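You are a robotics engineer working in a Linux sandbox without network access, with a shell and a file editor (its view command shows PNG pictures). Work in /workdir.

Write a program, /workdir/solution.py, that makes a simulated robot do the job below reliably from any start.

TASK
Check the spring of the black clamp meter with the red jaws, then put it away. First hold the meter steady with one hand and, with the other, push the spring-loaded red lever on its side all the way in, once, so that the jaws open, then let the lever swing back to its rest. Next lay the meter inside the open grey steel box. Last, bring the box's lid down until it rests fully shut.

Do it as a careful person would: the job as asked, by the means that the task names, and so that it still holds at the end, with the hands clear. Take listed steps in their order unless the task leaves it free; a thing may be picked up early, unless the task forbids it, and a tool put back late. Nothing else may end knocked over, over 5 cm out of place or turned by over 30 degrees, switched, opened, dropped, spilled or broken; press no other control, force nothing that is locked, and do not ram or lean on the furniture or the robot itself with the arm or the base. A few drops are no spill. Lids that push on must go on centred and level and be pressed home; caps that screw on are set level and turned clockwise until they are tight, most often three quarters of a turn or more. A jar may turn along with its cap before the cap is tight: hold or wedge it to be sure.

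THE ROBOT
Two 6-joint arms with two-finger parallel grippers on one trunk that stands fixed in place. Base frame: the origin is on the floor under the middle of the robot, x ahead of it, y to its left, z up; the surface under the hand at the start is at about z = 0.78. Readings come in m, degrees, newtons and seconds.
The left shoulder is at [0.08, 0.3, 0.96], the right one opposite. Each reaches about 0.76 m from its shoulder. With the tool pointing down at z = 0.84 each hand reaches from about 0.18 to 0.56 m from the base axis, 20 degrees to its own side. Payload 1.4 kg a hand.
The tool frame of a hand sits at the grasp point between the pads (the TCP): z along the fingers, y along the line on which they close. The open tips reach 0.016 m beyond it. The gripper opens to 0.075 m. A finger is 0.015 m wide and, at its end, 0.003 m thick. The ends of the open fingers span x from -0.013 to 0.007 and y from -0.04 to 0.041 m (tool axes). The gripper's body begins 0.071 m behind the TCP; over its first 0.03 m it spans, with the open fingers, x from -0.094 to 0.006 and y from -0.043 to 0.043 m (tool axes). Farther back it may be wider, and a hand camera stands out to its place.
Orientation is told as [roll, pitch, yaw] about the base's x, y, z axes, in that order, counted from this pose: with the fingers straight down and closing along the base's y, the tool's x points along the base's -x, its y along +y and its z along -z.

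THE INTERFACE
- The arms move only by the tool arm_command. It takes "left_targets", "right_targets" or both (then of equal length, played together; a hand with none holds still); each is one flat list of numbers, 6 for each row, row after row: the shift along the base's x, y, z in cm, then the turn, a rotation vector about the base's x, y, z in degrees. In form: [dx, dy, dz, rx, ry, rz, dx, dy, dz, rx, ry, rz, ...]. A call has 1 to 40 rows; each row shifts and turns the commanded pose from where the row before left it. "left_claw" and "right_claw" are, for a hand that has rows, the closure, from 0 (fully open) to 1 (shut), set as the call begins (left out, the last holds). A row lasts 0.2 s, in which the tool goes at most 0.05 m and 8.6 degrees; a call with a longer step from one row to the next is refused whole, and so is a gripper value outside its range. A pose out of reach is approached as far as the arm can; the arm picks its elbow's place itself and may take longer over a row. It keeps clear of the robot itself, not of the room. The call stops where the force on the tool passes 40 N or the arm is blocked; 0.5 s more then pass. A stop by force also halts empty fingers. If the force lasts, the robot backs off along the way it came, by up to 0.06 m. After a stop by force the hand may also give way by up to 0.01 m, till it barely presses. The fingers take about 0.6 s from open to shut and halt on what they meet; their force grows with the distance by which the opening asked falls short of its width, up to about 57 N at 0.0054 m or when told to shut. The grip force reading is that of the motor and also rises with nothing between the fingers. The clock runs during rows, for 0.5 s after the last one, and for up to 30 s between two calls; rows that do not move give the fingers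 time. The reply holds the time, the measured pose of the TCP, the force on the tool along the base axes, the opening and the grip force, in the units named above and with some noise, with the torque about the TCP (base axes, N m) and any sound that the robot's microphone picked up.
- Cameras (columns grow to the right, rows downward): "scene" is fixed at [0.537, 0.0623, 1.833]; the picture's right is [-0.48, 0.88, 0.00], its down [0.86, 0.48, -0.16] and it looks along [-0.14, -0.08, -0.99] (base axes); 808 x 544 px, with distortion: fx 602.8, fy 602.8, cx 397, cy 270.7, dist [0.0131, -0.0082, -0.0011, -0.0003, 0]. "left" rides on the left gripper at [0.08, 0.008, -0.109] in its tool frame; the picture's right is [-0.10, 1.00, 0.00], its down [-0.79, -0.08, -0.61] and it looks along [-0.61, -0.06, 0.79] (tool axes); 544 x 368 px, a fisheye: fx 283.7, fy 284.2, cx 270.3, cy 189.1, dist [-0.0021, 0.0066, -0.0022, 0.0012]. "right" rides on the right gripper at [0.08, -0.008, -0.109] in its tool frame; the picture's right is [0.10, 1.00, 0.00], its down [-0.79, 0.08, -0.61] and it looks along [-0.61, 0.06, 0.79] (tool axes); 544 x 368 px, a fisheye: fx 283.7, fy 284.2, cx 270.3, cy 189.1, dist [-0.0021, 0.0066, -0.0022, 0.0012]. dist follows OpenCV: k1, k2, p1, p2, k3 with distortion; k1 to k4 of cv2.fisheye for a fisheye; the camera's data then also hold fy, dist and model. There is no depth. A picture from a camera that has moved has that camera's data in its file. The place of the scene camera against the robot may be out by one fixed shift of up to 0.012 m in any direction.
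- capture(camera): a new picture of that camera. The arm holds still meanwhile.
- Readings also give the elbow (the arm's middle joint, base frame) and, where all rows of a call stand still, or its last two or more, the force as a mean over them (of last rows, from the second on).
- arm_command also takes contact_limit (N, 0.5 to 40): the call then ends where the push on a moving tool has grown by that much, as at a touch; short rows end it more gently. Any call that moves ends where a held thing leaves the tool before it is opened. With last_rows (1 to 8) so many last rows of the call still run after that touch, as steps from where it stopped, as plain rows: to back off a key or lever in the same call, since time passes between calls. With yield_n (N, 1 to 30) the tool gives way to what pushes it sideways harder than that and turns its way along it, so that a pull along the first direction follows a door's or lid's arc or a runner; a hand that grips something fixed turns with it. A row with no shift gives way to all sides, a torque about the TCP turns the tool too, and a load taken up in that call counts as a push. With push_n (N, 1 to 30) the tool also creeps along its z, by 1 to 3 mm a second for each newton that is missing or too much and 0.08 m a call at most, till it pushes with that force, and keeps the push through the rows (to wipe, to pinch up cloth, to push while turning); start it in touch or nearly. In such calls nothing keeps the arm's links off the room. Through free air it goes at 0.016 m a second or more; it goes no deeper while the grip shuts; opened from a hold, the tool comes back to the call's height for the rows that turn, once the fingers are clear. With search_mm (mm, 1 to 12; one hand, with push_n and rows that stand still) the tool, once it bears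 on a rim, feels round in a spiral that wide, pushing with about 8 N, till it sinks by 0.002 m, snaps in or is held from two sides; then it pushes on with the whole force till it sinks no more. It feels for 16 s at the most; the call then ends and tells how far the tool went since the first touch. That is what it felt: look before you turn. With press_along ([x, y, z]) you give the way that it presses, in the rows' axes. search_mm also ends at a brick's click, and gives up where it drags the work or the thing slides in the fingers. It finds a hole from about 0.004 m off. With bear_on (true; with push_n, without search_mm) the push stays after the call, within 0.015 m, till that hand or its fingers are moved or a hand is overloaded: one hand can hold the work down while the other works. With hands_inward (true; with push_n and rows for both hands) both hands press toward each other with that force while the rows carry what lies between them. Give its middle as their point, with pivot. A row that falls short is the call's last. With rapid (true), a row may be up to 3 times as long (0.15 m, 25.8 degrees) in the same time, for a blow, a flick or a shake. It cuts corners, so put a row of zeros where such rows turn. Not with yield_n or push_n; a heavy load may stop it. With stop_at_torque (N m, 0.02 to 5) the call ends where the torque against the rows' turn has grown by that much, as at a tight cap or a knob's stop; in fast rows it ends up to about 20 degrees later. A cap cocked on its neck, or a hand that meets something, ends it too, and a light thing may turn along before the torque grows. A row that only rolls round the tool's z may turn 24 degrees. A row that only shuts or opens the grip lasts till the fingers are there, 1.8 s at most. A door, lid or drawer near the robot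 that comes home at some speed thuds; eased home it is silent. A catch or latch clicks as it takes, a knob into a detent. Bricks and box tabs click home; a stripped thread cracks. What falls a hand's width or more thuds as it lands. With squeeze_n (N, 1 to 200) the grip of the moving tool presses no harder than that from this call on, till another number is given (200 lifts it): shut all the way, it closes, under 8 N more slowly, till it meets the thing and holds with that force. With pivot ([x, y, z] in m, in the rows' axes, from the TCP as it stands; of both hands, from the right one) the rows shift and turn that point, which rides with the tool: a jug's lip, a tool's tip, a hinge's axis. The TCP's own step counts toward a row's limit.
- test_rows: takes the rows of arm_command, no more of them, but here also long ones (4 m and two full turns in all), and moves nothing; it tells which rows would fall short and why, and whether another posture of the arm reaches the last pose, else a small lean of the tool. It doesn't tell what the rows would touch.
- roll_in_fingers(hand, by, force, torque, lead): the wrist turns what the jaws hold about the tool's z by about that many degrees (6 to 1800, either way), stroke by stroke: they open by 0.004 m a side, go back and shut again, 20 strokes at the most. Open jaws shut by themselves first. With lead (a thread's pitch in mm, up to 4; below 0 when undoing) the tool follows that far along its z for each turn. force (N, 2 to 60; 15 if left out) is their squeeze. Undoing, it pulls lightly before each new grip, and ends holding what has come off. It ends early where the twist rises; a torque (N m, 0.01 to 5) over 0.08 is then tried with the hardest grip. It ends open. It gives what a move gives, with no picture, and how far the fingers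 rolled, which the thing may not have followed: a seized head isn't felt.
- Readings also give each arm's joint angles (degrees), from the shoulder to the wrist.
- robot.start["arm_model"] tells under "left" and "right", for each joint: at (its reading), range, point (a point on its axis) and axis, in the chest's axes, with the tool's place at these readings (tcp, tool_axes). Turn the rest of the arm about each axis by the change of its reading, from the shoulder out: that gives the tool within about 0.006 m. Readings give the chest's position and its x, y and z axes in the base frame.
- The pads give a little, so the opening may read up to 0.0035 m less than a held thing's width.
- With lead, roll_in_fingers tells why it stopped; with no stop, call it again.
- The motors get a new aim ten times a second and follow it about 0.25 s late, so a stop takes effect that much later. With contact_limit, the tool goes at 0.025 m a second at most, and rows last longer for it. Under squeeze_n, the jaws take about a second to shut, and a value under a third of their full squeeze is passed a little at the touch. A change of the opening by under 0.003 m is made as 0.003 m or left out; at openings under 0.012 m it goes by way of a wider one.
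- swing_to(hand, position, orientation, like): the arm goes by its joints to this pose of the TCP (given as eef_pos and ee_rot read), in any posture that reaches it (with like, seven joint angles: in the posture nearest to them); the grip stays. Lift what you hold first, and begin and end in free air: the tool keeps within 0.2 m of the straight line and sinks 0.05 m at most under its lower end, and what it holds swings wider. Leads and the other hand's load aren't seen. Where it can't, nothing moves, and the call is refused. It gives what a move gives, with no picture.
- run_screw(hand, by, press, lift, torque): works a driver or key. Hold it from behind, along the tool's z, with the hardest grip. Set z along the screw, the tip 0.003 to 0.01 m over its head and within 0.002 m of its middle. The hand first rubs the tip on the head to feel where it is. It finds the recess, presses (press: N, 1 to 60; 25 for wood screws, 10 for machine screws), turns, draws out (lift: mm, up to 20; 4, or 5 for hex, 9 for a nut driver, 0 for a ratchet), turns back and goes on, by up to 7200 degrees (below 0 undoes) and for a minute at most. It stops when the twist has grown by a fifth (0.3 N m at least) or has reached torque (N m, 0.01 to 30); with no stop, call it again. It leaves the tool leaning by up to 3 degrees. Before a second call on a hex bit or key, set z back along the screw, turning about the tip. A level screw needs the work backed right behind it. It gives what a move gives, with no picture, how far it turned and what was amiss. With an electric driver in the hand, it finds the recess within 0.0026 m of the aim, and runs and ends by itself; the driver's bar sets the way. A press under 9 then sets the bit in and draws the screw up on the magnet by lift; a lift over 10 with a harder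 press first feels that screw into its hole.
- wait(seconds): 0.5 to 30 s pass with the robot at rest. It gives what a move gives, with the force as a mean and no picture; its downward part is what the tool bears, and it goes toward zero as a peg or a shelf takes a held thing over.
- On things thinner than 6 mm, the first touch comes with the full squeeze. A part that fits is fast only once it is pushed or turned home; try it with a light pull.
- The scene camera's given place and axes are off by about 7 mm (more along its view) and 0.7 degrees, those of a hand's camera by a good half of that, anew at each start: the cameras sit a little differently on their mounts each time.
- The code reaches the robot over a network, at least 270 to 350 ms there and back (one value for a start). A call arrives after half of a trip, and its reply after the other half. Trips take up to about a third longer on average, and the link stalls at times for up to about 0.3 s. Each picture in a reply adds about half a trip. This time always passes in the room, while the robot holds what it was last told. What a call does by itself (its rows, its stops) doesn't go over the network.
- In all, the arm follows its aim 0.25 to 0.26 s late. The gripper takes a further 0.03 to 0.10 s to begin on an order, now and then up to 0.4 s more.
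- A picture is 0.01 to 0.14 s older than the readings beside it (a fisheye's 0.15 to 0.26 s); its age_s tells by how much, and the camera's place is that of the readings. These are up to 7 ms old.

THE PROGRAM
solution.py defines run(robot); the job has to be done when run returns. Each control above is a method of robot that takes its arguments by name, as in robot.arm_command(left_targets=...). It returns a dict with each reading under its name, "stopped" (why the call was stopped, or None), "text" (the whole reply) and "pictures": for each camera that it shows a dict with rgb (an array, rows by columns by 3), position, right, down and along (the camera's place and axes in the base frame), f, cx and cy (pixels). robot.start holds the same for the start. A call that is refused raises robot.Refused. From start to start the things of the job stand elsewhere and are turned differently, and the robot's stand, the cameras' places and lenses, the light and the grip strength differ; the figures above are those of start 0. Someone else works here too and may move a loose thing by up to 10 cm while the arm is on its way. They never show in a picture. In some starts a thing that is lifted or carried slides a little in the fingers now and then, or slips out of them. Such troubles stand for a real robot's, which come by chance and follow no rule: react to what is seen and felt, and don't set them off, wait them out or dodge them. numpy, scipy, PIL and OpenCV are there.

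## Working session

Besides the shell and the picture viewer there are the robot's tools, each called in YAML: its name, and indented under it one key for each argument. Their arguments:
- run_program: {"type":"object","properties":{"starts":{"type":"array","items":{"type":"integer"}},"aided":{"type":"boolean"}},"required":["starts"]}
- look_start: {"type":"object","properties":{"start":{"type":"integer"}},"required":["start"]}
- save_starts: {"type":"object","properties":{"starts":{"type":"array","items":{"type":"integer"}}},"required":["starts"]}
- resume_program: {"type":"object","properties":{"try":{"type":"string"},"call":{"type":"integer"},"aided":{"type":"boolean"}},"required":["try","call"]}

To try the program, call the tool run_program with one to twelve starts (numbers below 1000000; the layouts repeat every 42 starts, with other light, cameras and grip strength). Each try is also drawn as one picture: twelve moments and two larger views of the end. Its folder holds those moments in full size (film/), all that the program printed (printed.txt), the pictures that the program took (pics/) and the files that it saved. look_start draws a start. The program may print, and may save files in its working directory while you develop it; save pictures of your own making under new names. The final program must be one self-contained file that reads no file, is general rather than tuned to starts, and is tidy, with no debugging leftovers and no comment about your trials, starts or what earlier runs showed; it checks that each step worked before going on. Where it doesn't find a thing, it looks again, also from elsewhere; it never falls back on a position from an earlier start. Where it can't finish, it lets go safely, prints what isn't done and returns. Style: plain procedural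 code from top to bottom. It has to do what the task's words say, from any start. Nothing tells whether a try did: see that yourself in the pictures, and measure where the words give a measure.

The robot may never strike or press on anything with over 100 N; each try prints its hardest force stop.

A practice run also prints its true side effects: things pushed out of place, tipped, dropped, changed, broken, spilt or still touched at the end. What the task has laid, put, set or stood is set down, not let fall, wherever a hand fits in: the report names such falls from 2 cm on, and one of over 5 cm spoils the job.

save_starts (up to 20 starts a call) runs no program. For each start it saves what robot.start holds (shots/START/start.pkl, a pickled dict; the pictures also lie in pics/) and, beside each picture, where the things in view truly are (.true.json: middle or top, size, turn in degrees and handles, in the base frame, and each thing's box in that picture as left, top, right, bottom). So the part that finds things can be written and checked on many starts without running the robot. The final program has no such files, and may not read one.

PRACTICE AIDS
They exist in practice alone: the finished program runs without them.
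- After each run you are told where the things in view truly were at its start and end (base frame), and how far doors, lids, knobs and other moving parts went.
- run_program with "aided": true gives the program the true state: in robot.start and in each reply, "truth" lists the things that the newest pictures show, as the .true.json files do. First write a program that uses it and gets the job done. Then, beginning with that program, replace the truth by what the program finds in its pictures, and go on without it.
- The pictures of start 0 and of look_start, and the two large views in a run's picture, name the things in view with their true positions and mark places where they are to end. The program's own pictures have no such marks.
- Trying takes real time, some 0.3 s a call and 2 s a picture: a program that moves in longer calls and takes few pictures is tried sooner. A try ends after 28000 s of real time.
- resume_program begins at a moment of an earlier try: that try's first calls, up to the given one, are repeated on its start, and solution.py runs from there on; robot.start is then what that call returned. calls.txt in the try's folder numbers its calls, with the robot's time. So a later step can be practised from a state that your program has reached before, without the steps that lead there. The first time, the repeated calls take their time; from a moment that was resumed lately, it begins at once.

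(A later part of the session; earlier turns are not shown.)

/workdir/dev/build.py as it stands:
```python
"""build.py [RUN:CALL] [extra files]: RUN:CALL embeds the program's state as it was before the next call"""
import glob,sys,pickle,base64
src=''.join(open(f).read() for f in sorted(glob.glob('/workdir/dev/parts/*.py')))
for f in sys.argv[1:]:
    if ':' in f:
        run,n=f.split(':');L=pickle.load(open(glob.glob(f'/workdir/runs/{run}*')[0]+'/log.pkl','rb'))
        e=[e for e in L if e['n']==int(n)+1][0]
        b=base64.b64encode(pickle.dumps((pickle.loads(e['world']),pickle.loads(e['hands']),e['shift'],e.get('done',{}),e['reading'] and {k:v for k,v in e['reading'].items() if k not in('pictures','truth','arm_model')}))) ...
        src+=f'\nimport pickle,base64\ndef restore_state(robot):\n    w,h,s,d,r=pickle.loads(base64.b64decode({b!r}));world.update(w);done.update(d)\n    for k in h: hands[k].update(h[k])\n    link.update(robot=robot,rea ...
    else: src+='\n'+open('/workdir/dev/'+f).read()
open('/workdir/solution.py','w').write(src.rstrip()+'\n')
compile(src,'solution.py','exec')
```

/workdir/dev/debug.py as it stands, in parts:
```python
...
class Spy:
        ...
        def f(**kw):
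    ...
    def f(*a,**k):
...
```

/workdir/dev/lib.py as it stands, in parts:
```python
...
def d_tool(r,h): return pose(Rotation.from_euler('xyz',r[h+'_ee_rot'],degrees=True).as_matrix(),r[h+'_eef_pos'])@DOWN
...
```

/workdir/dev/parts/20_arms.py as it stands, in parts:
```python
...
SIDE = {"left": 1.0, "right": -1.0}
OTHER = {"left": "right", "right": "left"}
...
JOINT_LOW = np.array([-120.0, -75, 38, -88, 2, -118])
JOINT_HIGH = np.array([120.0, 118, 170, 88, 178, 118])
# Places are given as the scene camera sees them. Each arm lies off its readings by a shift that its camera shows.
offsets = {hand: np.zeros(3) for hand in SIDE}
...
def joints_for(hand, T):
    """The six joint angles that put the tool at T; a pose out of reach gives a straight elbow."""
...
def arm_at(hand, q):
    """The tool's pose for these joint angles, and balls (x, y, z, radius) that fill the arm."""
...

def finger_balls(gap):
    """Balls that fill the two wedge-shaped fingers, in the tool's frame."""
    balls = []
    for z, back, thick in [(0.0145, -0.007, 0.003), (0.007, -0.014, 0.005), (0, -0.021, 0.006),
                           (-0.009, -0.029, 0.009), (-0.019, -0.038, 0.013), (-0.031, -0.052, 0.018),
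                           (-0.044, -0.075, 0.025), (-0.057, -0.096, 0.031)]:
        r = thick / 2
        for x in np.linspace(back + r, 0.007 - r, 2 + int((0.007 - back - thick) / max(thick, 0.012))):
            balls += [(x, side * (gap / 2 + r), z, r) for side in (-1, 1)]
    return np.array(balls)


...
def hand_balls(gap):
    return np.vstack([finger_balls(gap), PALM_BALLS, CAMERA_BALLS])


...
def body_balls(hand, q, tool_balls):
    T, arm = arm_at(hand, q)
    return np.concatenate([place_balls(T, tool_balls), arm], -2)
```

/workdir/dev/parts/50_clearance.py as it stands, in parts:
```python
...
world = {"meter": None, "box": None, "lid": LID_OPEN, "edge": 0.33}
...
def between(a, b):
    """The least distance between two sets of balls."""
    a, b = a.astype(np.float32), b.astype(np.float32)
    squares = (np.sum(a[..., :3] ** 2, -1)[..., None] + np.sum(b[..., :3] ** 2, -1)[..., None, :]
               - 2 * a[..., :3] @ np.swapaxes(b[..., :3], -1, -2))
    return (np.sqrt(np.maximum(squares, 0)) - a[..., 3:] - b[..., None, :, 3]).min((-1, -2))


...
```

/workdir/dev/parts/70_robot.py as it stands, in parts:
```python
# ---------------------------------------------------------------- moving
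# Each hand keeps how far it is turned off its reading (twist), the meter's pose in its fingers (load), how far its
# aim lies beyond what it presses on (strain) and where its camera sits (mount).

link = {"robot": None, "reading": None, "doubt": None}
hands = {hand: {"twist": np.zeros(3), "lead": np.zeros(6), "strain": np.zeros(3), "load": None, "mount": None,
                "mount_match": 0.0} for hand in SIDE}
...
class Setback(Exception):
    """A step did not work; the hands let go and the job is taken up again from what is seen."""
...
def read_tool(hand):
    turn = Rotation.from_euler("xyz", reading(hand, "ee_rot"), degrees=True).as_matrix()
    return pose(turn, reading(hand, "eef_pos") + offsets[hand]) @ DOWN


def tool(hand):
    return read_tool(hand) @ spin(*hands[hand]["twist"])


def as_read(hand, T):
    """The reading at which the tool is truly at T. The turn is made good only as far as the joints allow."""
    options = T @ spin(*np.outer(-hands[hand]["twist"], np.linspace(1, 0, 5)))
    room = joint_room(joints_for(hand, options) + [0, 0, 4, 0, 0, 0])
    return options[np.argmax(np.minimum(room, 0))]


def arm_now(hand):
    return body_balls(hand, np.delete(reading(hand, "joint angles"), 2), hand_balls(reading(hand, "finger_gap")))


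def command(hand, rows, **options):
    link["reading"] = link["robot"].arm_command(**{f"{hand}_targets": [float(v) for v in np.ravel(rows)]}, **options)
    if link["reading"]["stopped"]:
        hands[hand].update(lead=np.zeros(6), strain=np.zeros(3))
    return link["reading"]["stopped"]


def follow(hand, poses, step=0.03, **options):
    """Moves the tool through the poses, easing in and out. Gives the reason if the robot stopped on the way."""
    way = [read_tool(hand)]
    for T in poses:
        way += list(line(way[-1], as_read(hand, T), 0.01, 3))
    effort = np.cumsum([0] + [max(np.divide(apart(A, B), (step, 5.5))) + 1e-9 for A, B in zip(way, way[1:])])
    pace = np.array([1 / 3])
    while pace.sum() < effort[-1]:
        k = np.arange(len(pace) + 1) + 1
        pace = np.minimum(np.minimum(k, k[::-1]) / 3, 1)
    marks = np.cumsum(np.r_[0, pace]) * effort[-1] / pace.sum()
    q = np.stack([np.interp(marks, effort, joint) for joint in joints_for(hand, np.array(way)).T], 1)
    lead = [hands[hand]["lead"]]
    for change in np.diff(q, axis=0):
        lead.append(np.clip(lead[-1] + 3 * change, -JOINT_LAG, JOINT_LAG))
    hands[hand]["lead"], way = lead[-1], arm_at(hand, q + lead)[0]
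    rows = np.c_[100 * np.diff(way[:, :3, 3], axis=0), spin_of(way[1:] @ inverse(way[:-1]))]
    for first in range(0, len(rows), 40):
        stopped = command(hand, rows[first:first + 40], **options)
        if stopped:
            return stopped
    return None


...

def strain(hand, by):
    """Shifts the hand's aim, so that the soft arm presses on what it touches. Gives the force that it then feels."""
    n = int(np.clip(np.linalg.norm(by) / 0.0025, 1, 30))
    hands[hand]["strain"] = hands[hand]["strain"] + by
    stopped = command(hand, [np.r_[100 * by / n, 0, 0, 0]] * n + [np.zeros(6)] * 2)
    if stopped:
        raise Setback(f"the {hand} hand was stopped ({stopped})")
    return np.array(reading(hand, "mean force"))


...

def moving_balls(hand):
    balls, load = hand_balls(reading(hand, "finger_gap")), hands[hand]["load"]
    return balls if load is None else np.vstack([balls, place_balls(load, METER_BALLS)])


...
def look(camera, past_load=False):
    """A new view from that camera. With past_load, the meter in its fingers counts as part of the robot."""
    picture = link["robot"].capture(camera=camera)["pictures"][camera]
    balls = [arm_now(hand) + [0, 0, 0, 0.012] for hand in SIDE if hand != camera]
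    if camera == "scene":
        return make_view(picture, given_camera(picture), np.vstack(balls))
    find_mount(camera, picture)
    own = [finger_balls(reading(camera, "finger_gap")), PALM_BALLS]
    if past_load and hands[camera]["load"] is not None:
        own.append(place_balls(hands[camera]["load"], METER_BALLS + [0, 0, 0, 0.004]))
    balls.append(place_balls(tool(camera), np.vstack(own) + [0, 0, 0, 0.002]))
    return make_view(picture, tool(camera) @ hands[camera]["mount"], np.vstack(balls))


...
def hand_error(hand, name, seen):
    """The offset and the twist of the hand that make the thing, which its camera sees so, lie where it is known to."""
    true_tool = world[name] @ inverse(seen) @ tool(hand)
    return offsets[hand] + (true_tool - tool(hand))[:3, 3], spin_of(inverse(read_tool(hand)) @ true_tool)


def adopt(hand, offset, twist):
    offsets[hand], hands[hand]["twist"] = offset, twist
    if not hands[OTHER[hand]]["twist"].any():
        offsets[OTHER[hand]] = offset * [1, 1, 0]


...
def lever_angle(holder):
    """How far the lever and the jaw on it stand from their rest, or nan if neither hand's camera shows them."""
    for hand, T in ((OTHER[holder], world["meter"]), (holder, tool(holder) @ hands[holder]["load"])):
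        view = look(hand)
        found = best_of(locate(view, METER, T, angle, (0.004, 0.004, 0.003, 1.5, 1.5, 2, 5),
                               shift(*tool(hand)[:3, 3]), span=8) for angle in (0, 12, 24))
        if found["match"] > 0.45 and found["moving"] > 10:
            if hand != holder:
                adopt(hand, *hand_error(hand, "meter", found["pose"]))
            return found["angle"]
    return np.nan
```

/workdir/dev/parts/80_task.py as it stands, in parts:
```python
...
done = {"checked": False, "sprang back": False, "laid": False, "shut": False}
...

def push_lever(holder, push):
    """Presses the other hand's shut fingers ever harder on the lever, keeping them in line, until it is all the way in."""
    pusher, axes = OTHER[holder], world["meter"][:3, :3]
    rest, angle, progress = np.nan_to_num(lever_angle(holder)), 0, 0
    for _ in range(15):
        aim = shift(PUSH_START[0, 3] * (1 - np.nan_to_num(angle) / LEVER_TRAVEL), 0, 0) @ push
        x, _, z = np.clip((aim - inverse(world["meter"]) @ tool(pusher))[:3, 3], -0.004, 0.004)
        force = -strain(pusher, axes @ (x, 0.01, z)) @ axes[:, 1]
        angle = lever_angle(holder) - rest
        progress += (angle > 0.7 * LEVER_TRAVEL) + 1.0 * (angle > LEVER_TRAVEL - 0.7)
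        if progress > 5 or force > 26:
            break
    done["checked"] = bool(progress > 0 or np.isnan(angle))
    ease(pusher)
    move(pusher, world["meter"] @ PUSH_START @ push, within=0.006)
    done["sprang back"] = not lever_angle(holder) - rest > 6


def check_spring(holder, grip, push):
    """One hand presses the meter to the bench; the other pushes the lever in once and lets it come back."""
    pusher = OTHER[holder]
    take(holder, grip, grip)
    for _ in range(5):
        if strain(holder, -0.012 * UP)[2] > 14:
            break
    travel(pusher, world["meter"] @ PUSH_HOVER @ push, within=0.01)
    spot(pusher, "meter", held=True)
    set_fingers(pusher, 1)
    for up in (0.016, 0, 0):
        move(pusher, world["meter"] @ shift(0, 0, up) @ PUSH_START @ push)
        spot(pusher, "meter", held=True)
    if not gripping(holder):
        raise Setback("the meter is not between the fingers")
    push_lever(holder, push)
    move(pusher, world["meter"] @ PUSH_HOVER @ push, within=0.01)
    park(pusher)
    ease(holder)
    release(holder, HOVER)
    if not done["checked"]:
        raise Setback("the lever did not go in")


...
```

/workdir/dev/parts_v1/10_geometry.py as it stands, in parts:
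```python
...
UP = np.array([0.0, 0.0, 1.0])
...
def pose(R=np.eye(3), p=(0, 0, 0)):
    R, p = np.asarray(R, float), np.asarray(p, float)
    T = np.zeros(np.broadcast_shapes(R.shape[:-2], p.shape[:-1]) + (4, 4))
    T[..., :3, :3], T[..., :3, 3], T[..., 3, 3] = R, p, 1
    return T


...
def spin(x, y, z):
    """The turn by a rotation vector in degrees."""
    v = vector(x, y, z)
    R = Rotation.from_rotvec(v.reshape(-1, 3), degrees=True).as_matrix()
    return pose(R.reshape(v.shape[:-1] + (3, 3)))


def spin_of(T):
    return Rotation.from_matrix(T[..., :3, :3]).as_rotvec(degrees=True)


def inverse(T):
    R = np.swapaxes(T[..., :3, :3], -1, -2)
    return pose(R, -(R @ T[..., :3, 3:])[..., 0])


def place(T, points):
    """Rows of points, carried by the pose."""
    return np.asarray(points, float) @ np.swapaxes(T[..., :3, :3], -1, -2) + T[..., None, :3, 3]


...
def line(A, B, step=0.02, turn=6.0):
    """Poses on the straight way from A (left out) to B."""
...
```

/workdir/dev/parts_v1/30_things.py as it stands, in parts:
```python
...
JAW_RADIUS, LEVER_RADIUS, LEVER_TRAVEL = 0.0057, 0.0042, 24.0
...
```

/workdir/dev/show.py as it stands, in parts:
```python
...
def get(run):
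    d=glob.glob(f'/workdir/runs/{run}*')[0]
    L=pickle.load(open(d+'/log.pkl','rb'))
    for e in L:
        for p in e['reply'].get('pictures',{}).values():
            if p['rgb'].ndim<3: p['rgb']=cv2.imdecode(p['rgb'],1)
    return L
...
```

View /workdir/view/c1.png

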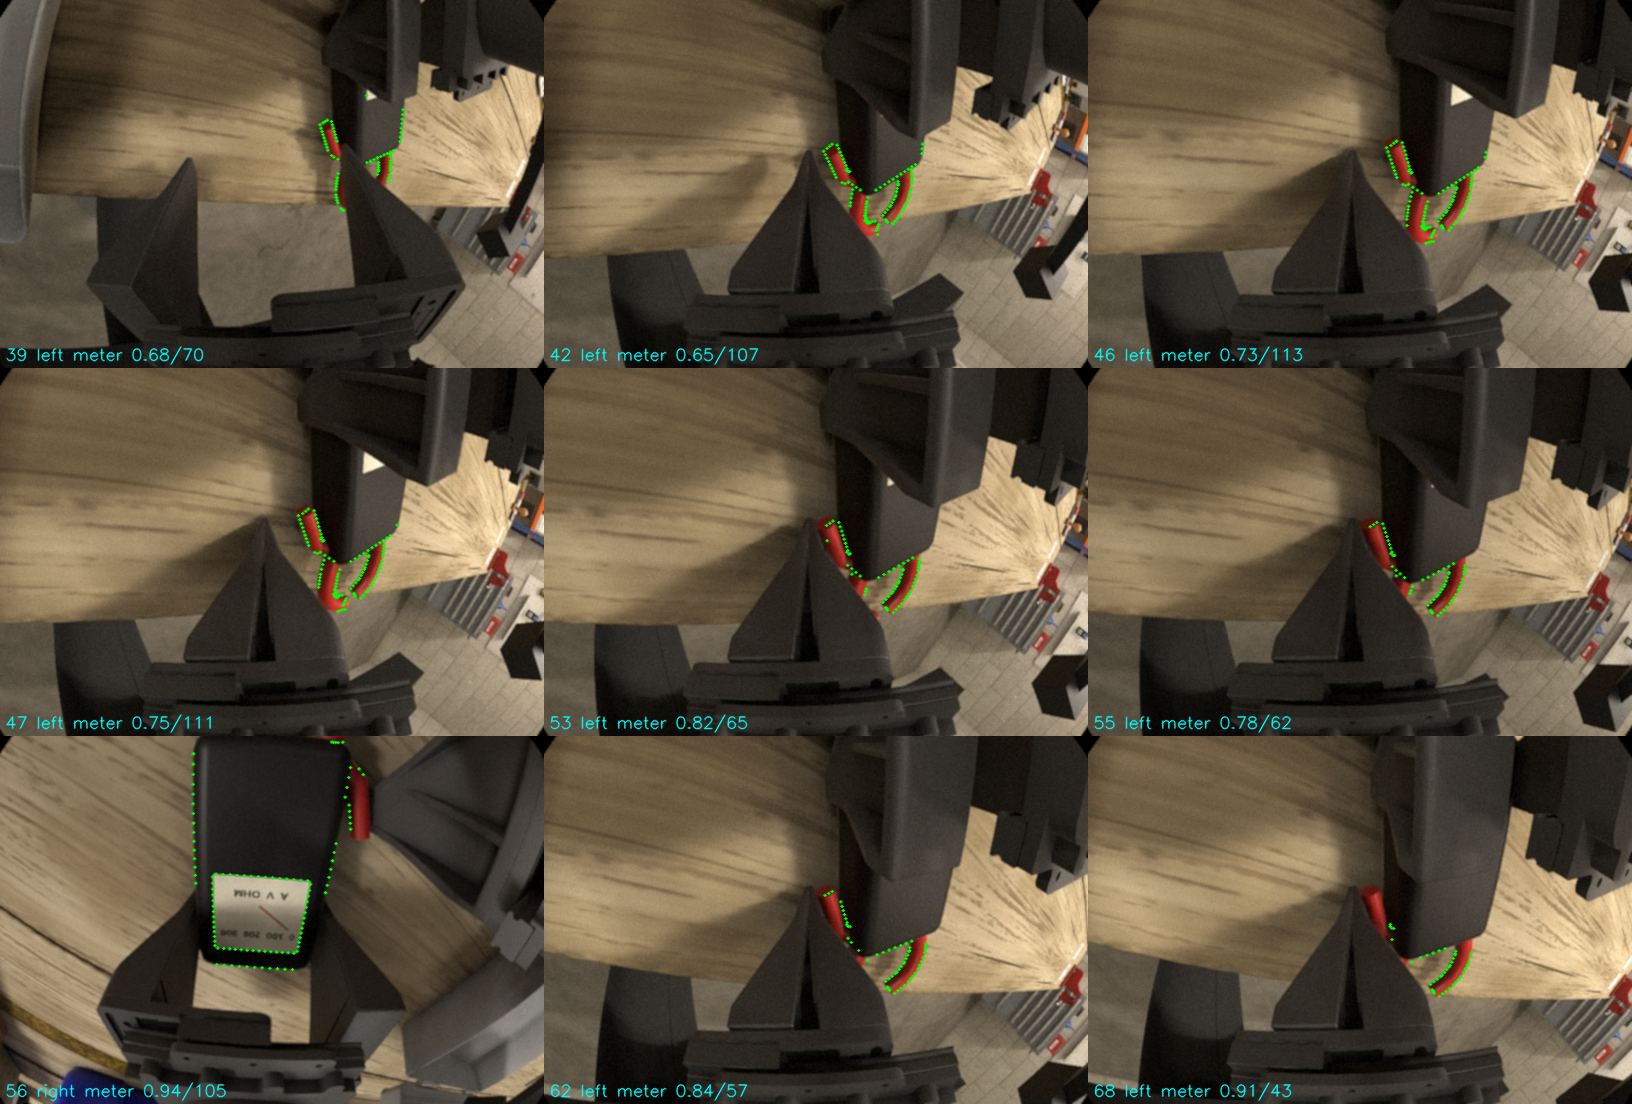

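```bash
cd /workdir/dev; cat > t21.py <<'E'
from show import *
import sys
rows=[]
def jac(hand,q):
    T=arm_at(hand,q)[0];Tq=arm_at(hand,q+0.01*np.eye(6))[0]
    return np.c_[(Tq[:,:3,3]-T[:3,3])/np.radians(.01),spin_of(Tq@inverse(T))/.01].T
for run in sys.argv[1:]:
    L=get(run);aim={}
    for e in L:
        if e['name']!='arm_command': continue
        for h in SIDE:
            aim.setdefault(h,d_tool(e['reading'],h))
            for r in np.reshape(e['kw'].get(h+'_targets',[]),(-1,6)):
                aim[h]=pose((spin(*r[3:])@aim[h])[:3,:3],aim[h][:3,3]+r[:3]/100)
        r=e['reply']
        if r['stopped']: aim={h:d_tool(r,h) for h in SIDE};continue
        for h in SIDE:
            if h+'_targets' not in e['kw']: continue
            q=joints_for(h,d_tool(r,h));dq=joints_for(h,aim[h])-q
            F=np.r_[r.get(h+'_mean force',r[h+'_force']),r[h+'_torque']]
            tau=-jac(h,q).T@F
            rows.append(np.r_[dq,tau])
            if h+'_mean force' in r and np.linalg.norm(F[:3])>9: print(run,e['n'],h[0],np.round(dq,1),np.round(tau,2),np.round(1000*(aim[h]-d_tool(r,h))[:3,3]))
R=np.array(rows)
for j in range(6):
    A=np.c_[R[:,j],np.ones(len(R))];k,res=np.linalg.lstsq(A,R[:,6+j],rcond=None)[:2]
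    print(j,'Nm/deg %.3f  off %.2f  rms %.2f'%(k[0],k[1],np.sqrt(res[0]/len(R))),'range',R[:,j].min().round(1),R[:,j].max().round(1))
E
python t21.py 012 013
```

```text
012 15 r [-0.1  2.6  1.8 -3.5  0.1 -0.3] [ 0.08  4.18  2.27 -0.14  0.04 -0.06] [ -3.  -2. -28.]
012 16 r [-0.1  3.9  1.8 -4.8  0.1 -0.2] [ 0.33  6.33  3.84  0.28  0.15 -0.3 ] [ -3.  -2. -40.]
012 17 r [-0.1  5.1  2.  -6.2  0.2 -0.4] [ 0.21  7.42  3.57 -0.78  0.2  -0.16] [ -3.  -2. -51.]
012 41 l [ 2.2  0.2  0.9 -0.6 -2.5  1.2] [ 3.75  2.17  2.71  1.55 -0.97  0.22] [-24. -19.  -4.]
012 50 l [ 2.9  0.3  1.1  0.2 -4.2  1.7] [ 4.49  1.66  2.15  1.25 -1.16  0.36] [-37. -23.  -5.]
012 53 l [ 3.5  0.4  1.3 -0.3 -5.2  2.1] [ 5.48  2.45  2.45  1.23 -1.38  0.42] [-44. -29.  -6.]
013 36 r [ 0.2  2.2  2.6 -4.3  0.4  0.2] [0.09 4.6  3.05 0.29 0.03 0.  ] [ -3.  -2. -29.]
013 37 r [ 0.1  3.2  3.3 -6.   0.4  0.2] [ 0.01  6.13  3.47 -0.19  0.05  0.01] [ -3.  -2. -40.]
013 50 l [ 0.2  1.1 -0.7 -1.3  0.   0. ] [ 0.34  0.55 -1.98 -0.96 -0.27 -0.14] [ 2. -6. -1.]
013 52 l [ 0.2  1.9 -1.1 -3.7 -0.5 -0.2] [ 0.36  1.73 -2.36 -1.38 -0.43 -0.26] [  6. -14.   1.]
013 54 l [ 0.2  2.5 -1.3 -6.1 -1.1 -0.7] [ 0.39  2.47 -2.64 -1.76 -0.6  -0.3 ] [ 10. -22.   3.]
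013 57 l [ 0.2  2.9 -1.6 -8.1 -1.9 -1.2] [ 0.3   3.   -2.99 -2.2  -0.65 -0.43] [ 13. -30.   5.]
013 59 l [  0.2   3.4  -1.8 -10.5  -2.1  -1.4] [ 0.18  3.55 -3.27 -2.68 -0.69 -0.45] [ 17. -38.   7.]
013 61 l [  0.2   3.7  -1.7 -13.1  -2.3  -1.8] [ 0.26  3.89 -3.54 -3.18 -0.76 -0.56] [ 21. -46.  10.]
013 64 l [  0.2   3.8  -1.8 -15.2  -2.6  -2.2] [ 0.29  4.24 -3.63 -3.56 -0.83 -0.55] [ 25. -54.  13.]
013 67 l [  0.4   4.9  -4.6 -13.9  -2.6  -2.1] [ 0.29  4.61 -3.06 -3.27 -0.84 -0.59] [ 29. -62.  16.]
0 Nm/deg 1.448  off 0.11  rms 0.43 range -0.7 3.5
1 Nm/deg 0.953  off 0.09  rms 1.19 range -2.4 6.2
2 Nm/deg 0.945  off -0.19  rms 1.45 range -7.8 3.3
3 Nm/deg 0.209  off -0.08  rms 1.15 range -15.2 1.4
4 Nm/deg 0.265  off -0.01  rms 0.21 range -5.2 1.1
5 Nm/deg 0.225  off -0.01  rms 0.11 range -2.2 2.1
```

```bash
cd /workdir/dev; cat > ed.py <<'E'
def sub(f,a,b,n=1):
    p='/workdir/dev/'+(f if not f[0].isdigit() else 'parts/'+f)
    s=open(p).read(); assert s.count(a)>=1,(f,a); open(p,'w').write(s.replace(a,b) if n==0 else s.replace(a,b,n))
def between_(f,a,b,new):
    p='/workdir/dev/'+(f if not f[0].isdigit() else 'parts/'+f)
    s=open(p).read(); i=s.index(a); j=len(s) if b is None else s.index(b,i); open(p,'w').write(s[:i]+new+s[j:])
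E
python - <<'E'
from ed import *
sub('20_arms.py','''# Places are given''','''JOINT_STIFFNESS = np.array([1.45, 1.3, 1.5, 0.23, 0.26, 0.24])  # N m for each degree
# Places are given''')
sub('20_arms.py','''def finger_balls(gap):''','''def straining(hand, T, force):
    """The joint angles to aim at, so that the soft arm presses with this force while its fingertips stay at T."""
    q = joints_for(hand, T)
    tips = place(arm_at(hand, q[..., None, :] + 0.01 * np.eye(7, 6))[0], [(0, 0, 0.01)])[..., 0, :]
    levers = (tips[..., :6, :] - tips[..., 6:, :]) / np.radians(0.01)
    return q + np.sum(levers * force[..., None, :], -1) / JOINT_STIFFNESS


def finger_balls(gap):''')
sub('70_robot.py','''how far its
# aim lies beyond what it presses on (strain) and''','''the aims
# by which it has come to press on something (strain) and''')
sub('70_robot.py','"strain": np.zeros(3), "load"','"strain": [], "load"')
sub('70_robot.py','strain=np.zeros(3))','strain=[])')
between_('70_robot.py','def strain(','def moving_balls','''def rows_along(way):
    return np.c_[100 * np.diff(way[:, :3, 3], axis=0), spin_of(way[1:] @ inverse(way[:-1]))]


def strain(hand, T, force):
    """Sets the hand's aim so that it presses with this force when its tool is at T."""
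    aims = hands[hand]["strain"] or [read_tool(hand)]
    aim = arm_at(hand, straining(hand, as_read(hand, T), force).clip(JOINT_LOW, JOINT_HIGH))[0]
    hands[hand]["strain"] = [aims[0], aim]
    stopped = command(hand, rows_along(np.array([aims[-1], *line(aims[-1], aim, 0.004, 2), aim])))
    if stopped:
        raise Setback(f"the {hand} hand was stopped ({stopped})")


def ease(hand):
    if hands[hand]["strain"]:
        (slack, aim), hands[hand]["strain"] = hands[hand]["strain"], []
        command(hand, rows_along(np.array([aim, *line(aim, slack, 0.005, 2)])))


''')
sub('70_robot.py','''    hands[hand]["lead"], way = lead[-1], arm_at(hand, q + lead)[0]
    rows = np.c_[100 * np.diff(way[:, :3, 3], axis=0), spin_of(way[1:] @ inverse(way[:-1]))]
''','''    hands[hand]["lead"], rows = lead[-1], rows_along(arm_at(hand, q + lead)[0])
''')
s=open('parts/70_robot.py').read()
i=s.index('def rows_along');j=s.index('def strain(');f=s[i:j];s=s[:i]+s[j:];s=s.replace('def follow(',f+'def follow(');open('parts/70_robot.py','w').write(s)
sub('70_robot.py','arm_now(hand) + [0, 0, 0, 0.012] for','arm_now(hand) + [0, 0, 0, 0.012 if camera == "scene" else 0.003] for')
sub('70_robot.py','''            if hand != holder:
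                adopt(hand, *hand_error(hand, "meter", found["pose"]))
''','')
between_('80_task.py','def push_lever','    ease(pusher)','''def push_lever(holder, push):
    """Presses the other hand's shut fingers ever harder on the lever until it is all the way in, then draws back."""
    pusher = OTHER[holder]
    rest, progress = np.nan_to_num(lever_angle(holder)), 0
    for force in range(0, 25, 3):
        strain(pusher, world["meter"] @ push, force * world["meter"][:3, 1])
        angle = lever_angle(holder) - rest
        progress += (angle > 0.7 * LEVER_TRAVEL) + 1.0 * (angle > LEVER_TRAVEL - 0.7)
        if progress > 3:
            break
    done["checked"] = bool(progress > 0 or np.isnan(angle))
''')
sub('80_task.py','''    for _ in range(5):
        if strain(holder, -0.012 * UP)[2] > 14:
            break
''','''    strain(holder, tool(holder), -18 * UP)
''')
E
python build.py debug.py
```

```text
(no output)
```

run_program:
  starts: [10]
  aided: true

```text
start 10: the program ran to its end; ended at 379 s after 151 calls; force stops 0; side effects: none; picture: runs/014_start10/film.png
truly, at the start (base frame, m): clamp meter middle [0.436, -0.093, 0.795], turned 135.0 degrees; clamp meter jaw lever middle [0.422, -0.042, 0.795], turned to -0.0 degrees (shut 0.0, open 24.0); cash box top [0.394, 0.249, 0.784], turned -91.0 degrees; cash box lid middle [0.524, 0.247, 0.914], turned to 105.0 degrees (shut 0.0, open 105.0); cash box middle [0.394, 0.249, 0.806], turned -91.0 degrees; bit case latch middle [0.642, -0.411, 0.825], turned to -0.0 degrees (shut 0.0, open 100.0); inner red case latch middle [0.691, 0.426, 0.864], turned to 0.0 degrees (shut 0.0, open 110.0); bit case lid middle [0.764, -0.397, 0.835], turned to -0.0 degrees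 (shut 0.0, open 100.0); wooden bit case middle [0.76, -0.398, 0.804], turned -83.0 degrees; grinding point middle [0.813, -0.28, 0.813], turned -84.0 degrees; grinding point middle [0.815, -0.298, 0.813], turned -83.0 degrees; grinding point middle [0.818, -0.316, 0.813], turned -83.0 degrees; grinding point middle [0.82, -0.334, 0.813], turned -83.0 degrees; grinding point middle [0.826, -0.389, 0.813], turned -83.0 degrees; grinding point middle [0.828, -0.407, 0.813], turned -83.0 degrees
truly, at the end (base frame, m): clamp meter middle [0.402, 0.243, 0.799], turned 89.0 degrees; clamp meter jaw lever middle [0.429, 0.288, 0.799], turned to -0.0 degrees (shut 0.0, open 24.0); cash box top [0.394, 0.249, 0.784], turned -91.0 degrees; cash box lid middle [0.524, 0.247, 0.914], turned to 105.0 degrees (shut 0.0, open 105.0); cash box middle [0.394, 0.249, 0.806], turned -91.0 degrees; carton end flap middle [0.843, 0.117, 1.03], turned to -0.1 degrees (shut -70.0, open 40.0); carton bottom flap middle [0.861, 0.148, 0.989], turned to 0.1 degrees (shut -100.0, open 30.0); lot tag middle [0.887, 0.039, 0.953], its own corners [[0.817, 0.052, 0.952], [0.913, -0.027, 0.955], [0.956, 0.026, 0.953], [0.86, 0.104, 0.951]], 100% lying open; drain extension tube middle [0.887, 0.051, 0.868], turned -90.0 degrees; carton top flap middle [0.881, 0.145, 1.036], turned to 0.0 degrees (shut -60.0, open 65.0); sink drain middle [0.897, 0.136, 0.832], turned -90.0 degrees; inner red case latch middle [0.691, 0.426, 0.864], turned to 0.0 degrees (shut 0.0, open 110.0); mixer faucet middle [0.937, 0.119, 0.917], turned -90.0 degrees
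truly, parts that move: clamp meter jaw lever turns from 0 (shut) to 24 (open) degrees: -0 at the start, -0 to 15.5 on the way, -0 at the end; cash box lid turns from 0 (shut) to 105 (open) degrees: 105 at the start, 105 to 105 on the way, 105 at the end; bit case latch turns from 0 (shut) to 100 (open) degrees: -0 at the start, -0 to -0 on the way, -0 at the end; inner red case latch turns from 0 (shut) to 110 (open) degrees: 0 at the start, 0 to 0 on the way, 0 at the end; bit case lid turns from 0 (shut) to 100 (open) degrees: -0 at the start, -0 to -0 on the way, -0 at the end; carton end flap turns from -70 (shut) to 40 (open) degrees: -0.1 at the start, -0.1 to -0.1 on the way, -0.1 at the end; carton bottom flap turns from -100 (shut) to 30 (open) degrees: 0.1 at the start, 0.1 to 0.1 on the way, 0.1 at the end; carton top flap turns from -60 (shut) to 65 (open) degrees: 0 at the start, 0 to 0 on the way, 0 at the end
Setback: the right hand does not see the box
Setback: the right hand does not see the box
Setback: the right hand does not see the box
Setback: the right hand does not see the box
Setback: the right hand does not see the box
Setback: the right hand does not see the box
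Setback: the right hand does not see the box
Setback: the right hand does not see the box
Setback: the right hand does not see the box
{'checked': True, 'sprang back': True, 'laid': True, 'shut': False}
```

```bash
cd /workdir; awk '/^34 /,/^112 /' runs/014*/trace.txt | cut -c1-130 | grep -v "^  fit.*meter 1.00"
```

```text
34 t74 r 1  [431.5 -54.3 798.2] F [ 0.9 -0.1  2.6] gap 59.8 
35 cap right lever -0.0 lid 105.0 M (384 -89 795 y-150) 0 B (394 249 780 y-91) 0
  fit 35 meter 0.92/123 a0.0 mv19 n1
  load [-55.   -0.    5.4] tilt 0.3
36 t79 r 16  [431.  -54.  795.1] F [ 1.8 -0.5 19.4] gap 59.8 
37 t88 l 39  [341.3   5.8 850.7] F [-1.4  1.1  2. ] gap 75.1 
38 cap left lever -0.0 lid 105.0 M (384 -89 795 y-150) 0 B (394 249 780 y-91) 0
  adopt left offset [-14.9  22.  -10.2] twist [5.  2.7 1.3] mount 0.84
  fit 38 meter 0.65/89 a-0.0 mv25 n1
39 t90 l 1  [341.3   6.  850.3] F [ 0.5 -0.9  0.1] gap 0.0 
40 t92 l 7  [352.2 -36.5 827.5] F [-1.6  2.3  1.7] gap 0.0 
41 cap left lever -0.0 lid 105.0 M (384 -89 795 y-150) 0 B (394 249 780 y-91) 0
  adopt left offset [ -8.1  26.9 -12. ] twist [5.  1.6 2. ] mount 0.84
  fit 41 meter 0.69/121 a-0.0 mv37 n1
42 t94 l 4  [346.4 -42.4 812.1] F [0.1 0.9 1.9] gap 0.0 
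43 cap left lever -0.0 lid 105.0 M (384 -89 795 y-150) 0 B (394 249 780 y-91) 0
  adopt left offset [ -6.6  29.5 -12.5] twist [4.7 1.2 1.6] mount 0.84
  fit 43 meter 0.77/117 a0.0 mv40 n1
44 cap left lever -0.0 lid 105.0 M (384 -89 795 y-150) 0 B (394 249 780 y-91) 0
  adopt left offset [ -6.5  29.6 -12.2] twist [4.8 1.2 1.8] mount 0.84
  fit 44 meter 0.77/113 a0.0 mv41 n1
45 cap left lever -0.0 lid 105.0 M (384 -89 795 y-150) 0 B (394 249 780 y-91) 0
  fit 45 meter 0.75/114 a0.6 mv40 n3
  angle 0.6 pusher at [ -8.5 -72.3   4.9]
46 t98 l 9  [356.6 -54.3 810.6] F [-8.4  9.7  9. ] gap 0.0 
47 cap left lever 0.5 lid 105.0 M (384 -89 795 y-150) 0 B (394 249 780 y-91) 0
  fit 47 meter 0.85/66 a1.7 mv11 n3
  angle 1.7 pusher at [-11.6 -57.    3.4]
48 t101 l 7  [356.5 -55.2 811.6] F [-7.2 10.5  8.3] gap 0.0 
49 cap left lever 0.6 lid 105.0 M (384 -89 795 y-150) 0 B (394 249 780 y-91) 0
  fit 49 meter 0.83/67 a1.6 mv11 n3
  angle 1.6 pusher at [-11.1 -56.2   4.4]
50 t104 l 7  [357.5 -55.6 812.2] F [-6.9  9.6  7.6] gap 0.0 
51 cap left lever 0.6 lid 105.0 M (384 -89 795 y-150) 0 B (394 249 780 y-91) 0
52 cap right lever 0.7 lid 105.0 M (384 -89 795 y-150) 0 B (394 249 780 y-91) 0
  fit 51 meter 0.78/65 a2.0 mv10 n3
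  fit 52 meter 0.88/118 a1.3 mv11 n3
  angle 1.3 pusher at [-11.7 -55.4   5. ]
53 t108 l 7  [358.6 -56.3 812.8] F [-8.7 11.6  6. ] gap 0.0 
54 cap left lever 1.1 lid 105.0 M (384 -89 795 y-150) 0 B (394 249 780 y-91) 0
55 cap right lever 1.2 lid 105.0 M (385 -89 795 y-150) 0 B (394 249 780 y-91) 0
  fit 54 meter 0.75/65 a2.7 mv9 n3
  fit 55 meter 0.90/118 a1.6 mv13 n3
  angle 1.6 pusher at [-12.4 -54.3   5.6]
56 t111 l 7  [367.4 -63.5 814.2] F [-3.4  6.5 -1.5] gap 0.0 left hand out of reach, approached as far as the arm can: row 3 (row 3
57 cap left lever 15.4 lid 105.0 M (385 -90 795 y-149) 0 B (394 249 780 y-91) 0
58 cap right lever 15.4 lid 105.0 M (385 -90 795 y-149) 0 B (394 249 780 y-91) 0
  fit 57 meter 0.90/37 a23.7 mv1 n3
  fit 58 meter 0.90/105 a15.1 mv5 n3
  angle nan pusher at [-16.5 -43.7   7. ]
59 t113 l 7  [367.4 -63.7 814.2] F [-3.1  6.8 -1.4] gap 0.0 left hand out of reach, approached as far as the arm can: row 1 (row 1
60 cap left lever 15.4 lid 105.0 M (385 -91 795 y-149) 0 B (394 249 780 y-91) 0
61 cap right lever 15.4 lid 105.0 M (385 -91 795 y-149) 0 B (394 249 780 y-91) 0
  fit 60 meter 0.85/34 a0.0 mv0 n3
  fit 61 meter 0.90/105 a14.7 mv5 n3
  angle nan pusher at [-16.4 -43.5   7. ]
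62 t115 l 7  [367.5 -63.9 814.2] F [-3.   7.4 -1.5] gap 0.0 left hand out of reach, approached as far as the arm can: row 1 (row 1
63 cap left lever 15.4 lid 105.0 M (385 -91 795 y-149) 0 B (394 249 780 y-91) 0
64 cap right lever 15.4 lid 105.0 M (385 -91 795 y-149) 0 B (394 249 780 y-91) 0
  fit 63 meter 0.81/37 a23.9 mv1 n3
  fit 64 meter 0.89/106 a14.7 mv5 n3
  angle nan pusher at [-16.4 -43.3   7. ]
65 t118 l 7  [367.5 -64.  814.3] F [-3.   7.5 -0.9] gap 0.0 left hand out of reach, approached as far as the arm can: row 2 (row 2
66 cap left lever 15.4 lid 105.0 M (385 -91 795 y-149) 0 B (394 249 780 y-91) 0
67 cap right lever 15.4 lid 105.0 M (385 -91 795 y-149) 0 B (394 249 780 y-91) 0
  fit 66 meter 0.85/34 a0.0 mv0 n3
  fit 67 meter 0.90/105 a15.0 mv5 n3
  angle nan pusher at [-16.4 -43.2   7.1]
68 t120 l 7  [367.6 -63.9 814.3] F [-3.7  6.7 -0.9] gap 0.0 left hand out of reach, approached as far as the arm can: row 1 (row 1
69 cap left lever 15.4 lid 105.0 M (385 -91 795 y-149) 0 B (394 249 780 y-91) 0
70 cap right lever 15.4 lid 105.0 M (385 -91 795 y-149) 0 B (394 249 780 y-91) 0
  fit 69 meter 0.79/34 a0.0 mv0 n3
  fit 70 meter 0.91/105 a15.1 mv6 n3
  angle nan pusher at [-16.5 -43.2   7.1]
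71 t130 l 37  [361.6 -60.1 802.7] F [-11.8   6.   25.7] gap 0.0 
72 t132 l 5  [356.7 -54.9 805.5] F [  5.2 -10.8   2. ] gap 0.0 
73 t133 l 4  [346.5 -40.4 806.6] F [ 5.3 -5.5  4.7] gap 0.0 
74 t135 l 2  [342.5 -35.5 807.6] F [ 5.4 -5.2  1.2] gap 0.0 
75 cap left lever -0.0 lid 105.0 M (386 -91 795 y-149) 0 B (394 249 780 y-91) 0
  fit 75 meter 0.67/128 a-1.1 mv46 n3
  angle -1.1 pusher at [ -8.4 -80.3   0.4]
76 t138 l 7  [290.2  36.8 807.6] F [ 1.1 -2.7 -2. ] gap 0.0 
77 t140 l 10  [331.  -19.3 862.9] F [-0.5  2.6  1.9] gap 0.0 
78 t149 l 39  [238.6 553.8 946.5] F [-0.7 -1.8 -0.9] gap 0.0 
79 t151 l 1  [239.  554.3 946.6] F [-0.7 -1.1 -0.6] gap 75.1 
80 t154 r 12  [432.2 -55.2 798.3] F [ 0.5 -0.4  2. ] gap 59.8 
81 t155 r 1  [432.  -55.1 798.2] F [ 1.4 -0.3  1.2] gap 74.8 
82 t158 r 8  [432.3 -54.8 854.1] F [ 8.1  5.5 -1.6] gap 74.8 
83 t161 r 9  [402.1 -70.2 947.5] F [ 0.7  0.2 -1.6] gap 74.8 
84 t166 r 22  [ 236.7 -553.2  948.8] F [0.6 0.  1.2] gap 74.8 
85 cap scene lever -0.0 lid 105.0 M (385 -90 795 y-149) 0 B (394 249 780 y-91) 0
  fit 85 meter 0.97/217 a-0.0 mv65 n1
  fit 85 box 0.73/232 a105.0 mv74 n1
  survey missing [] edge 0.288 (369 -82 795 y-150) (379 252 780 y-92)
== carry left g[3] roll6 to (379 252 799 y88) BOX 1.9 from (369 -82 795 y-150)
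86 t175 l 28  [409.6 -93.6 878.5] F [ 6.2 -6.5  2.2] gap 75.1 
87 cap left lever -0.0 lid 105.0 M (385 -90 795 y-149) 0 B (394 249 780 y-91) 0
  adopt left offset [-14.9  31.1  -8.6] twist [2.7 1.6 2.1] mount 0.97
  fit 87 meter 0.79/127 a0.0 mv23 n1
88 t178 l 5  [417.7 -94.3 850.4] F [ 0.3 -0.6  0.7] gap 75.1 
89 cap left lever -0.0 lid 105.0 M (385 -90 795 y-149) 0 B (394 249 780 y-91) 0
  adopt left offset [-16.9  22.7  -7.2] twist [-0.9 -0.5  2.1] mount 0.97
  fit 89 meter 0.94/149 a0.0 mv23 n1
90 t180 l 3  [418.1 -82.9 842.6] F [ 6.1 -6.4  0.5] gap 75.1 
91 t181 l 2  [416.9 -83.3 841.4] F [ 1.  -1.3 -1.4] gap 75.1 
92 t182 l 2  [421.8 -86.7 853.9] F [-6.7  6.6 -1.2] gap 75.1 
93 t185 l 8  [418.7 -86.2 812.4] F [-1.3  2.9  2.2] gap 75.1 
94 cap left lever -0.0 lid 105.0 M (385 -90 795 y-149) 0 B (394 249 780 y-91) 0
  adopt left offset [-13.5  21.4  -8.1] twist [-3.8 -0.9  2.4] mount 0.97
  fit 94 meter 0.92/149 a0.0 mv22 n1
95 t187 l 2  [418.9 -84.8 813.4] F [ 6.6 -7.1  0. ] gap 75.1 
96 t188 l 1  [412.8 -81.7 812.1] F [ 0.4 -0.7 -1. ] gap 75.1 
97 t189 l 2  [417.7 -84.3 814.7] F [-7.2  7.8 -0.6] gap 75.1 
98 t191 l 1  [418.1 -85.2 815.6] F [-0.3 -0.6  0.2] gap 61.5 
99 cap left lever -0.0 lid 105.0 M (386 -92 795 y-150) 0 B (394 249 780 y-91) 0
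  fit 99 meter 0.60/131 a-0.0 mv12 n1
  load [-40.9   0.2  10.7] tilt 6.4
100 t193 l 4  [412.1 -78.4 822.1] F [-1.9  2.  -4.9] gap 61.5 
101 t195 l 4  [417.7 -83.8 833.4] F [ 3.  -1.  -5.4] gap 61.5 
102 cap left lever -0.0 lid 105.0 M (385 -91 811 y-151) 1 B (394 249 780 y-91) 0
  fit 102 meter 0.64/135 a-0.0 mv19 n1
  load [-40.8  -0.1  10.7] tilt 5.1
103 t203 l 29  [394.5 182.3 897.4] F [ 4.2 -1.9 -2.3] gap 60.2 
104 t204 l 3  [389.2 190.7 889.9] F [ 4.4 -1.3 -2.4] gap 60.2 
105 cap left lever -0.0 lid 105.0 M (386 238 878 y89) 6 B (394 249 780 y-91) 0
  fit 105 meter 0.94/139 a-0.0 mv22 n1
  load [-40.3  -0.2  12. ] tilt 1.1
106 cap left lever -0.0 lid 105.0 M (386 238 878 y89) 6 B (394 249 780 y-91) 0
  adopt left offset [-24.9  18.3  -1.7] twist [-2.5  0.5  1.6] mount 0.97
  fit 106 box 0.50/75 a105.0 mv2 n1
107 t207 l 3  [399.7 194.8 881.3] F [-0.7 -0.4 -2.6] gap 59.8 
108 t208 l 1  [403.2 193.2 883.9] F [-5.   0.8 -4.1] gap 59.8 
109 cap left lever -0.0 lid 105.0 M (401 240 872 y89) 3 B (394 249 780 y-91) 0
  adopt left offset [-26.4  15.7   1.3] twist [-3.7  1.   1.7] mount 0.97
  fit 109 box 0.64/68 a105.0 mv3 n1
110 t210 l 2  [405.2 196.  880.6] F [-5.9  0.9 -3.2] gap 59.8 
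111 t213 l 10  [403.7 196.7 823.7] F [ 0.4 -0.9  0.2] gap 59.8 
112 t215 l 7  [404.4 194.4 812.7] F [ 1.5 -0.2  4.1] gap 59.8 
```

```bash
cd /workdir/dev; python - <<'E'
from show import *
L=get('014')
aim={}
for e in L:
    if e['name']!='arm_command': continue
    r=e['reply']
    for h in SIDE:
        aim.setdefault(h,d_tool(e['reading'],h))
        for k,row in enumerate(np.reshape(e['kw'].get(h+'_targets',[]),(-1,6))):
            aim[h]=pose((spin(*row[3:])@aim[h])[:3,:3],aim[h][:3,3]+row[:3]/100)
            if e['n'] in(53,56): 
                B={g:body_balls(g,joints_for(g,aim[g]),hand_balls(r[g+'_finger_gap'])) for g in SIDE}
                D=np.linalg.norm(B['left'][:,None,:3]-B['right'][:,:3],axis=-1)-B['left'][:,None,3]-B['right'][:,3]
                i,j=np.unravel_index(D.argmin(),D.shape)
                Bm=body_balls('right',joints_for('right',d_tool(r,'right')),hand_balls(.06))
                print(k,np.round(joints_for(h,aim[h]),1),round(D.min()*1000),round(1000*between(B['left'],Bm)),place(inverse(aim['left']),B['left'][i:i+1,:3])[0],place(inverse(aim['right']),B['right'][j:j+1,:3])[0])
    if e['n'] in (46,53,56,59,68,71,72): print(e['n'],r['left_joint angles'],np.round(joints_for('left',aim['left']),1),[l for l in r['text'].split('\n') if 'reach' in l])
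E
python show.py 014 57 58 105 106 109 118 119 122
```

```text
46 [53.6, 28.3, 0.0, 124.0, -9.4, 84.8, -93.1] [ 53.8  30.5 123.  -12.9  84.8 -93.3] []
0 [ 54.2  29.6 121.4 -18.3  83.8 -94.2] -26 -7 [-0.0315  0.0065 -0.019 ] [ 0.087 -0.    -0.117]
1 [ 54.2  29.6 121.3 -18.7  83.8 -94.3] -28 -8 [-0.0315  0.0065 -0.019 ] [ 0.087 -0.    -0.117]
2 [ 54.3  29.5 121.2 -19.2  83.7 -94.4] -28 -9 [-0.0315  0.0065 -0.019 ] [ 0.087 -0.    -0.117]
3 [ 54.3  29.4 121.  -19.6  83.6 -94.5] -25 -11 [-0.0315  0.0065 -0.019 ] [ 0.087 -0.    -0.117]
4 [ 54.3  29.4 120.9 -20.   83.5 -94.5] -25 -13 [-0.0315 -0.0065 -0.019 ] [ 0.087 -0.    -0.117]
5 [ 54.3  29.3 120.8 -20.4  83.5 -94.6] -27 -16 [-0.0315 -0.0065 -0.019 ] [ 0.087 -0.    -0.117]
6 [ 54.3  29.3 120.8 -20.4  83.5 -94.6] -27 -16 [-0.0315 -0.0065 -0.019 ] [ 0.087 -0.    -0.117]
53 [53.9, 28.4, 0.0, 123.4, -9.2, 85.7, -92.8] [ 54.3  29.3 120.8 -20.4  83.5 -94.6] []
0 [ 54.4  29.3 120.7 -20.8  83.4 -94.7] -27 -17 [-0.0315 -0.0065 -0.019 ] [ 0.087 -0.    -0.117]
1 [ 54.4  29.2 120.6 -21.2  83.3 -94.8] -25 -19 [-0.0315 -0.0065 -0.019 ] [ 0.087 -0.    -0.117]
2 [ 54.4  29.1 120.4 -21.7  83.2 -94.8] -22 -21 [-0.0315 -0.0065 -0.019 ] [ 0.087 -0.    -0.117]
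3 [ 54.5  29.1 120.3 -22.1  83.2 -94.9] -19 -23 [-0.0315 -0.0065 -0.019 ] [ 0.087 -0.    -0.117]
4 [ 54.5  29.  120.2 -22.5  83.1 -95. ] -16 -26 [-0.0315 -0.0065 -0.019 ] [ 0.087 -0.    -0.117]
5 [ 54.5  29.  120.  -22.9  83.  -95. ] -13 -28 [-0.0315 -0.0065 -0.019 ] [ 0.087 -0.    -0.117]
6 [ 54.5  29.  120.  -22.9  83.  -95. ] -13 -28 [-0.0315 -0.0065 -0.019 ] [ 0.087 -0.    -0.117]
56 [53.6, 29.8, 0.0, 122.8, -12.5, 85.9, -92.9] [ 54.5  29.  120.  -22.9  83.  -95. ] ['left hand out of reach, approached as far as the arm can: row 3 (row 3: the arm would meet the other arm; short by 0.004 m and 1.0 degrees)']
59 [53.6, 29.8, 0.0, 122.8, -12.5, 85.9, -92.9] [ 54.7  28.6 119.3 -25.4  82.6 -95.5] ['left hand out of reach, approached as far as the arm can: row 1 (row 1: the arm would meet the other arm; short by 0.004 m and 1.0 degrees)']
68 [53.6, 29.9, 0.0, 122.7, -12.5, 85.9, -92.9] [ 55.2  27.4 117.1 -33.   81.2 -96.8] ['left hand out of reach, approached as far as the arm can: row 1 (row 1: the arm would meet the other arm; short by 0.003 m and 1.0 degrees)']
71 [53.5, 30.9, 0.0, 124.9, -15.7, 84.8, -92.8] [ 53.5  26.2 130.8 -16.3  84.  -93.5] []
72 [53.2, 29.4, 0.0, 129.0, -20.6, 83.6, -94.0] [ 54.   19.6 135.7 -14.8  83.3 -94.4] []
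```

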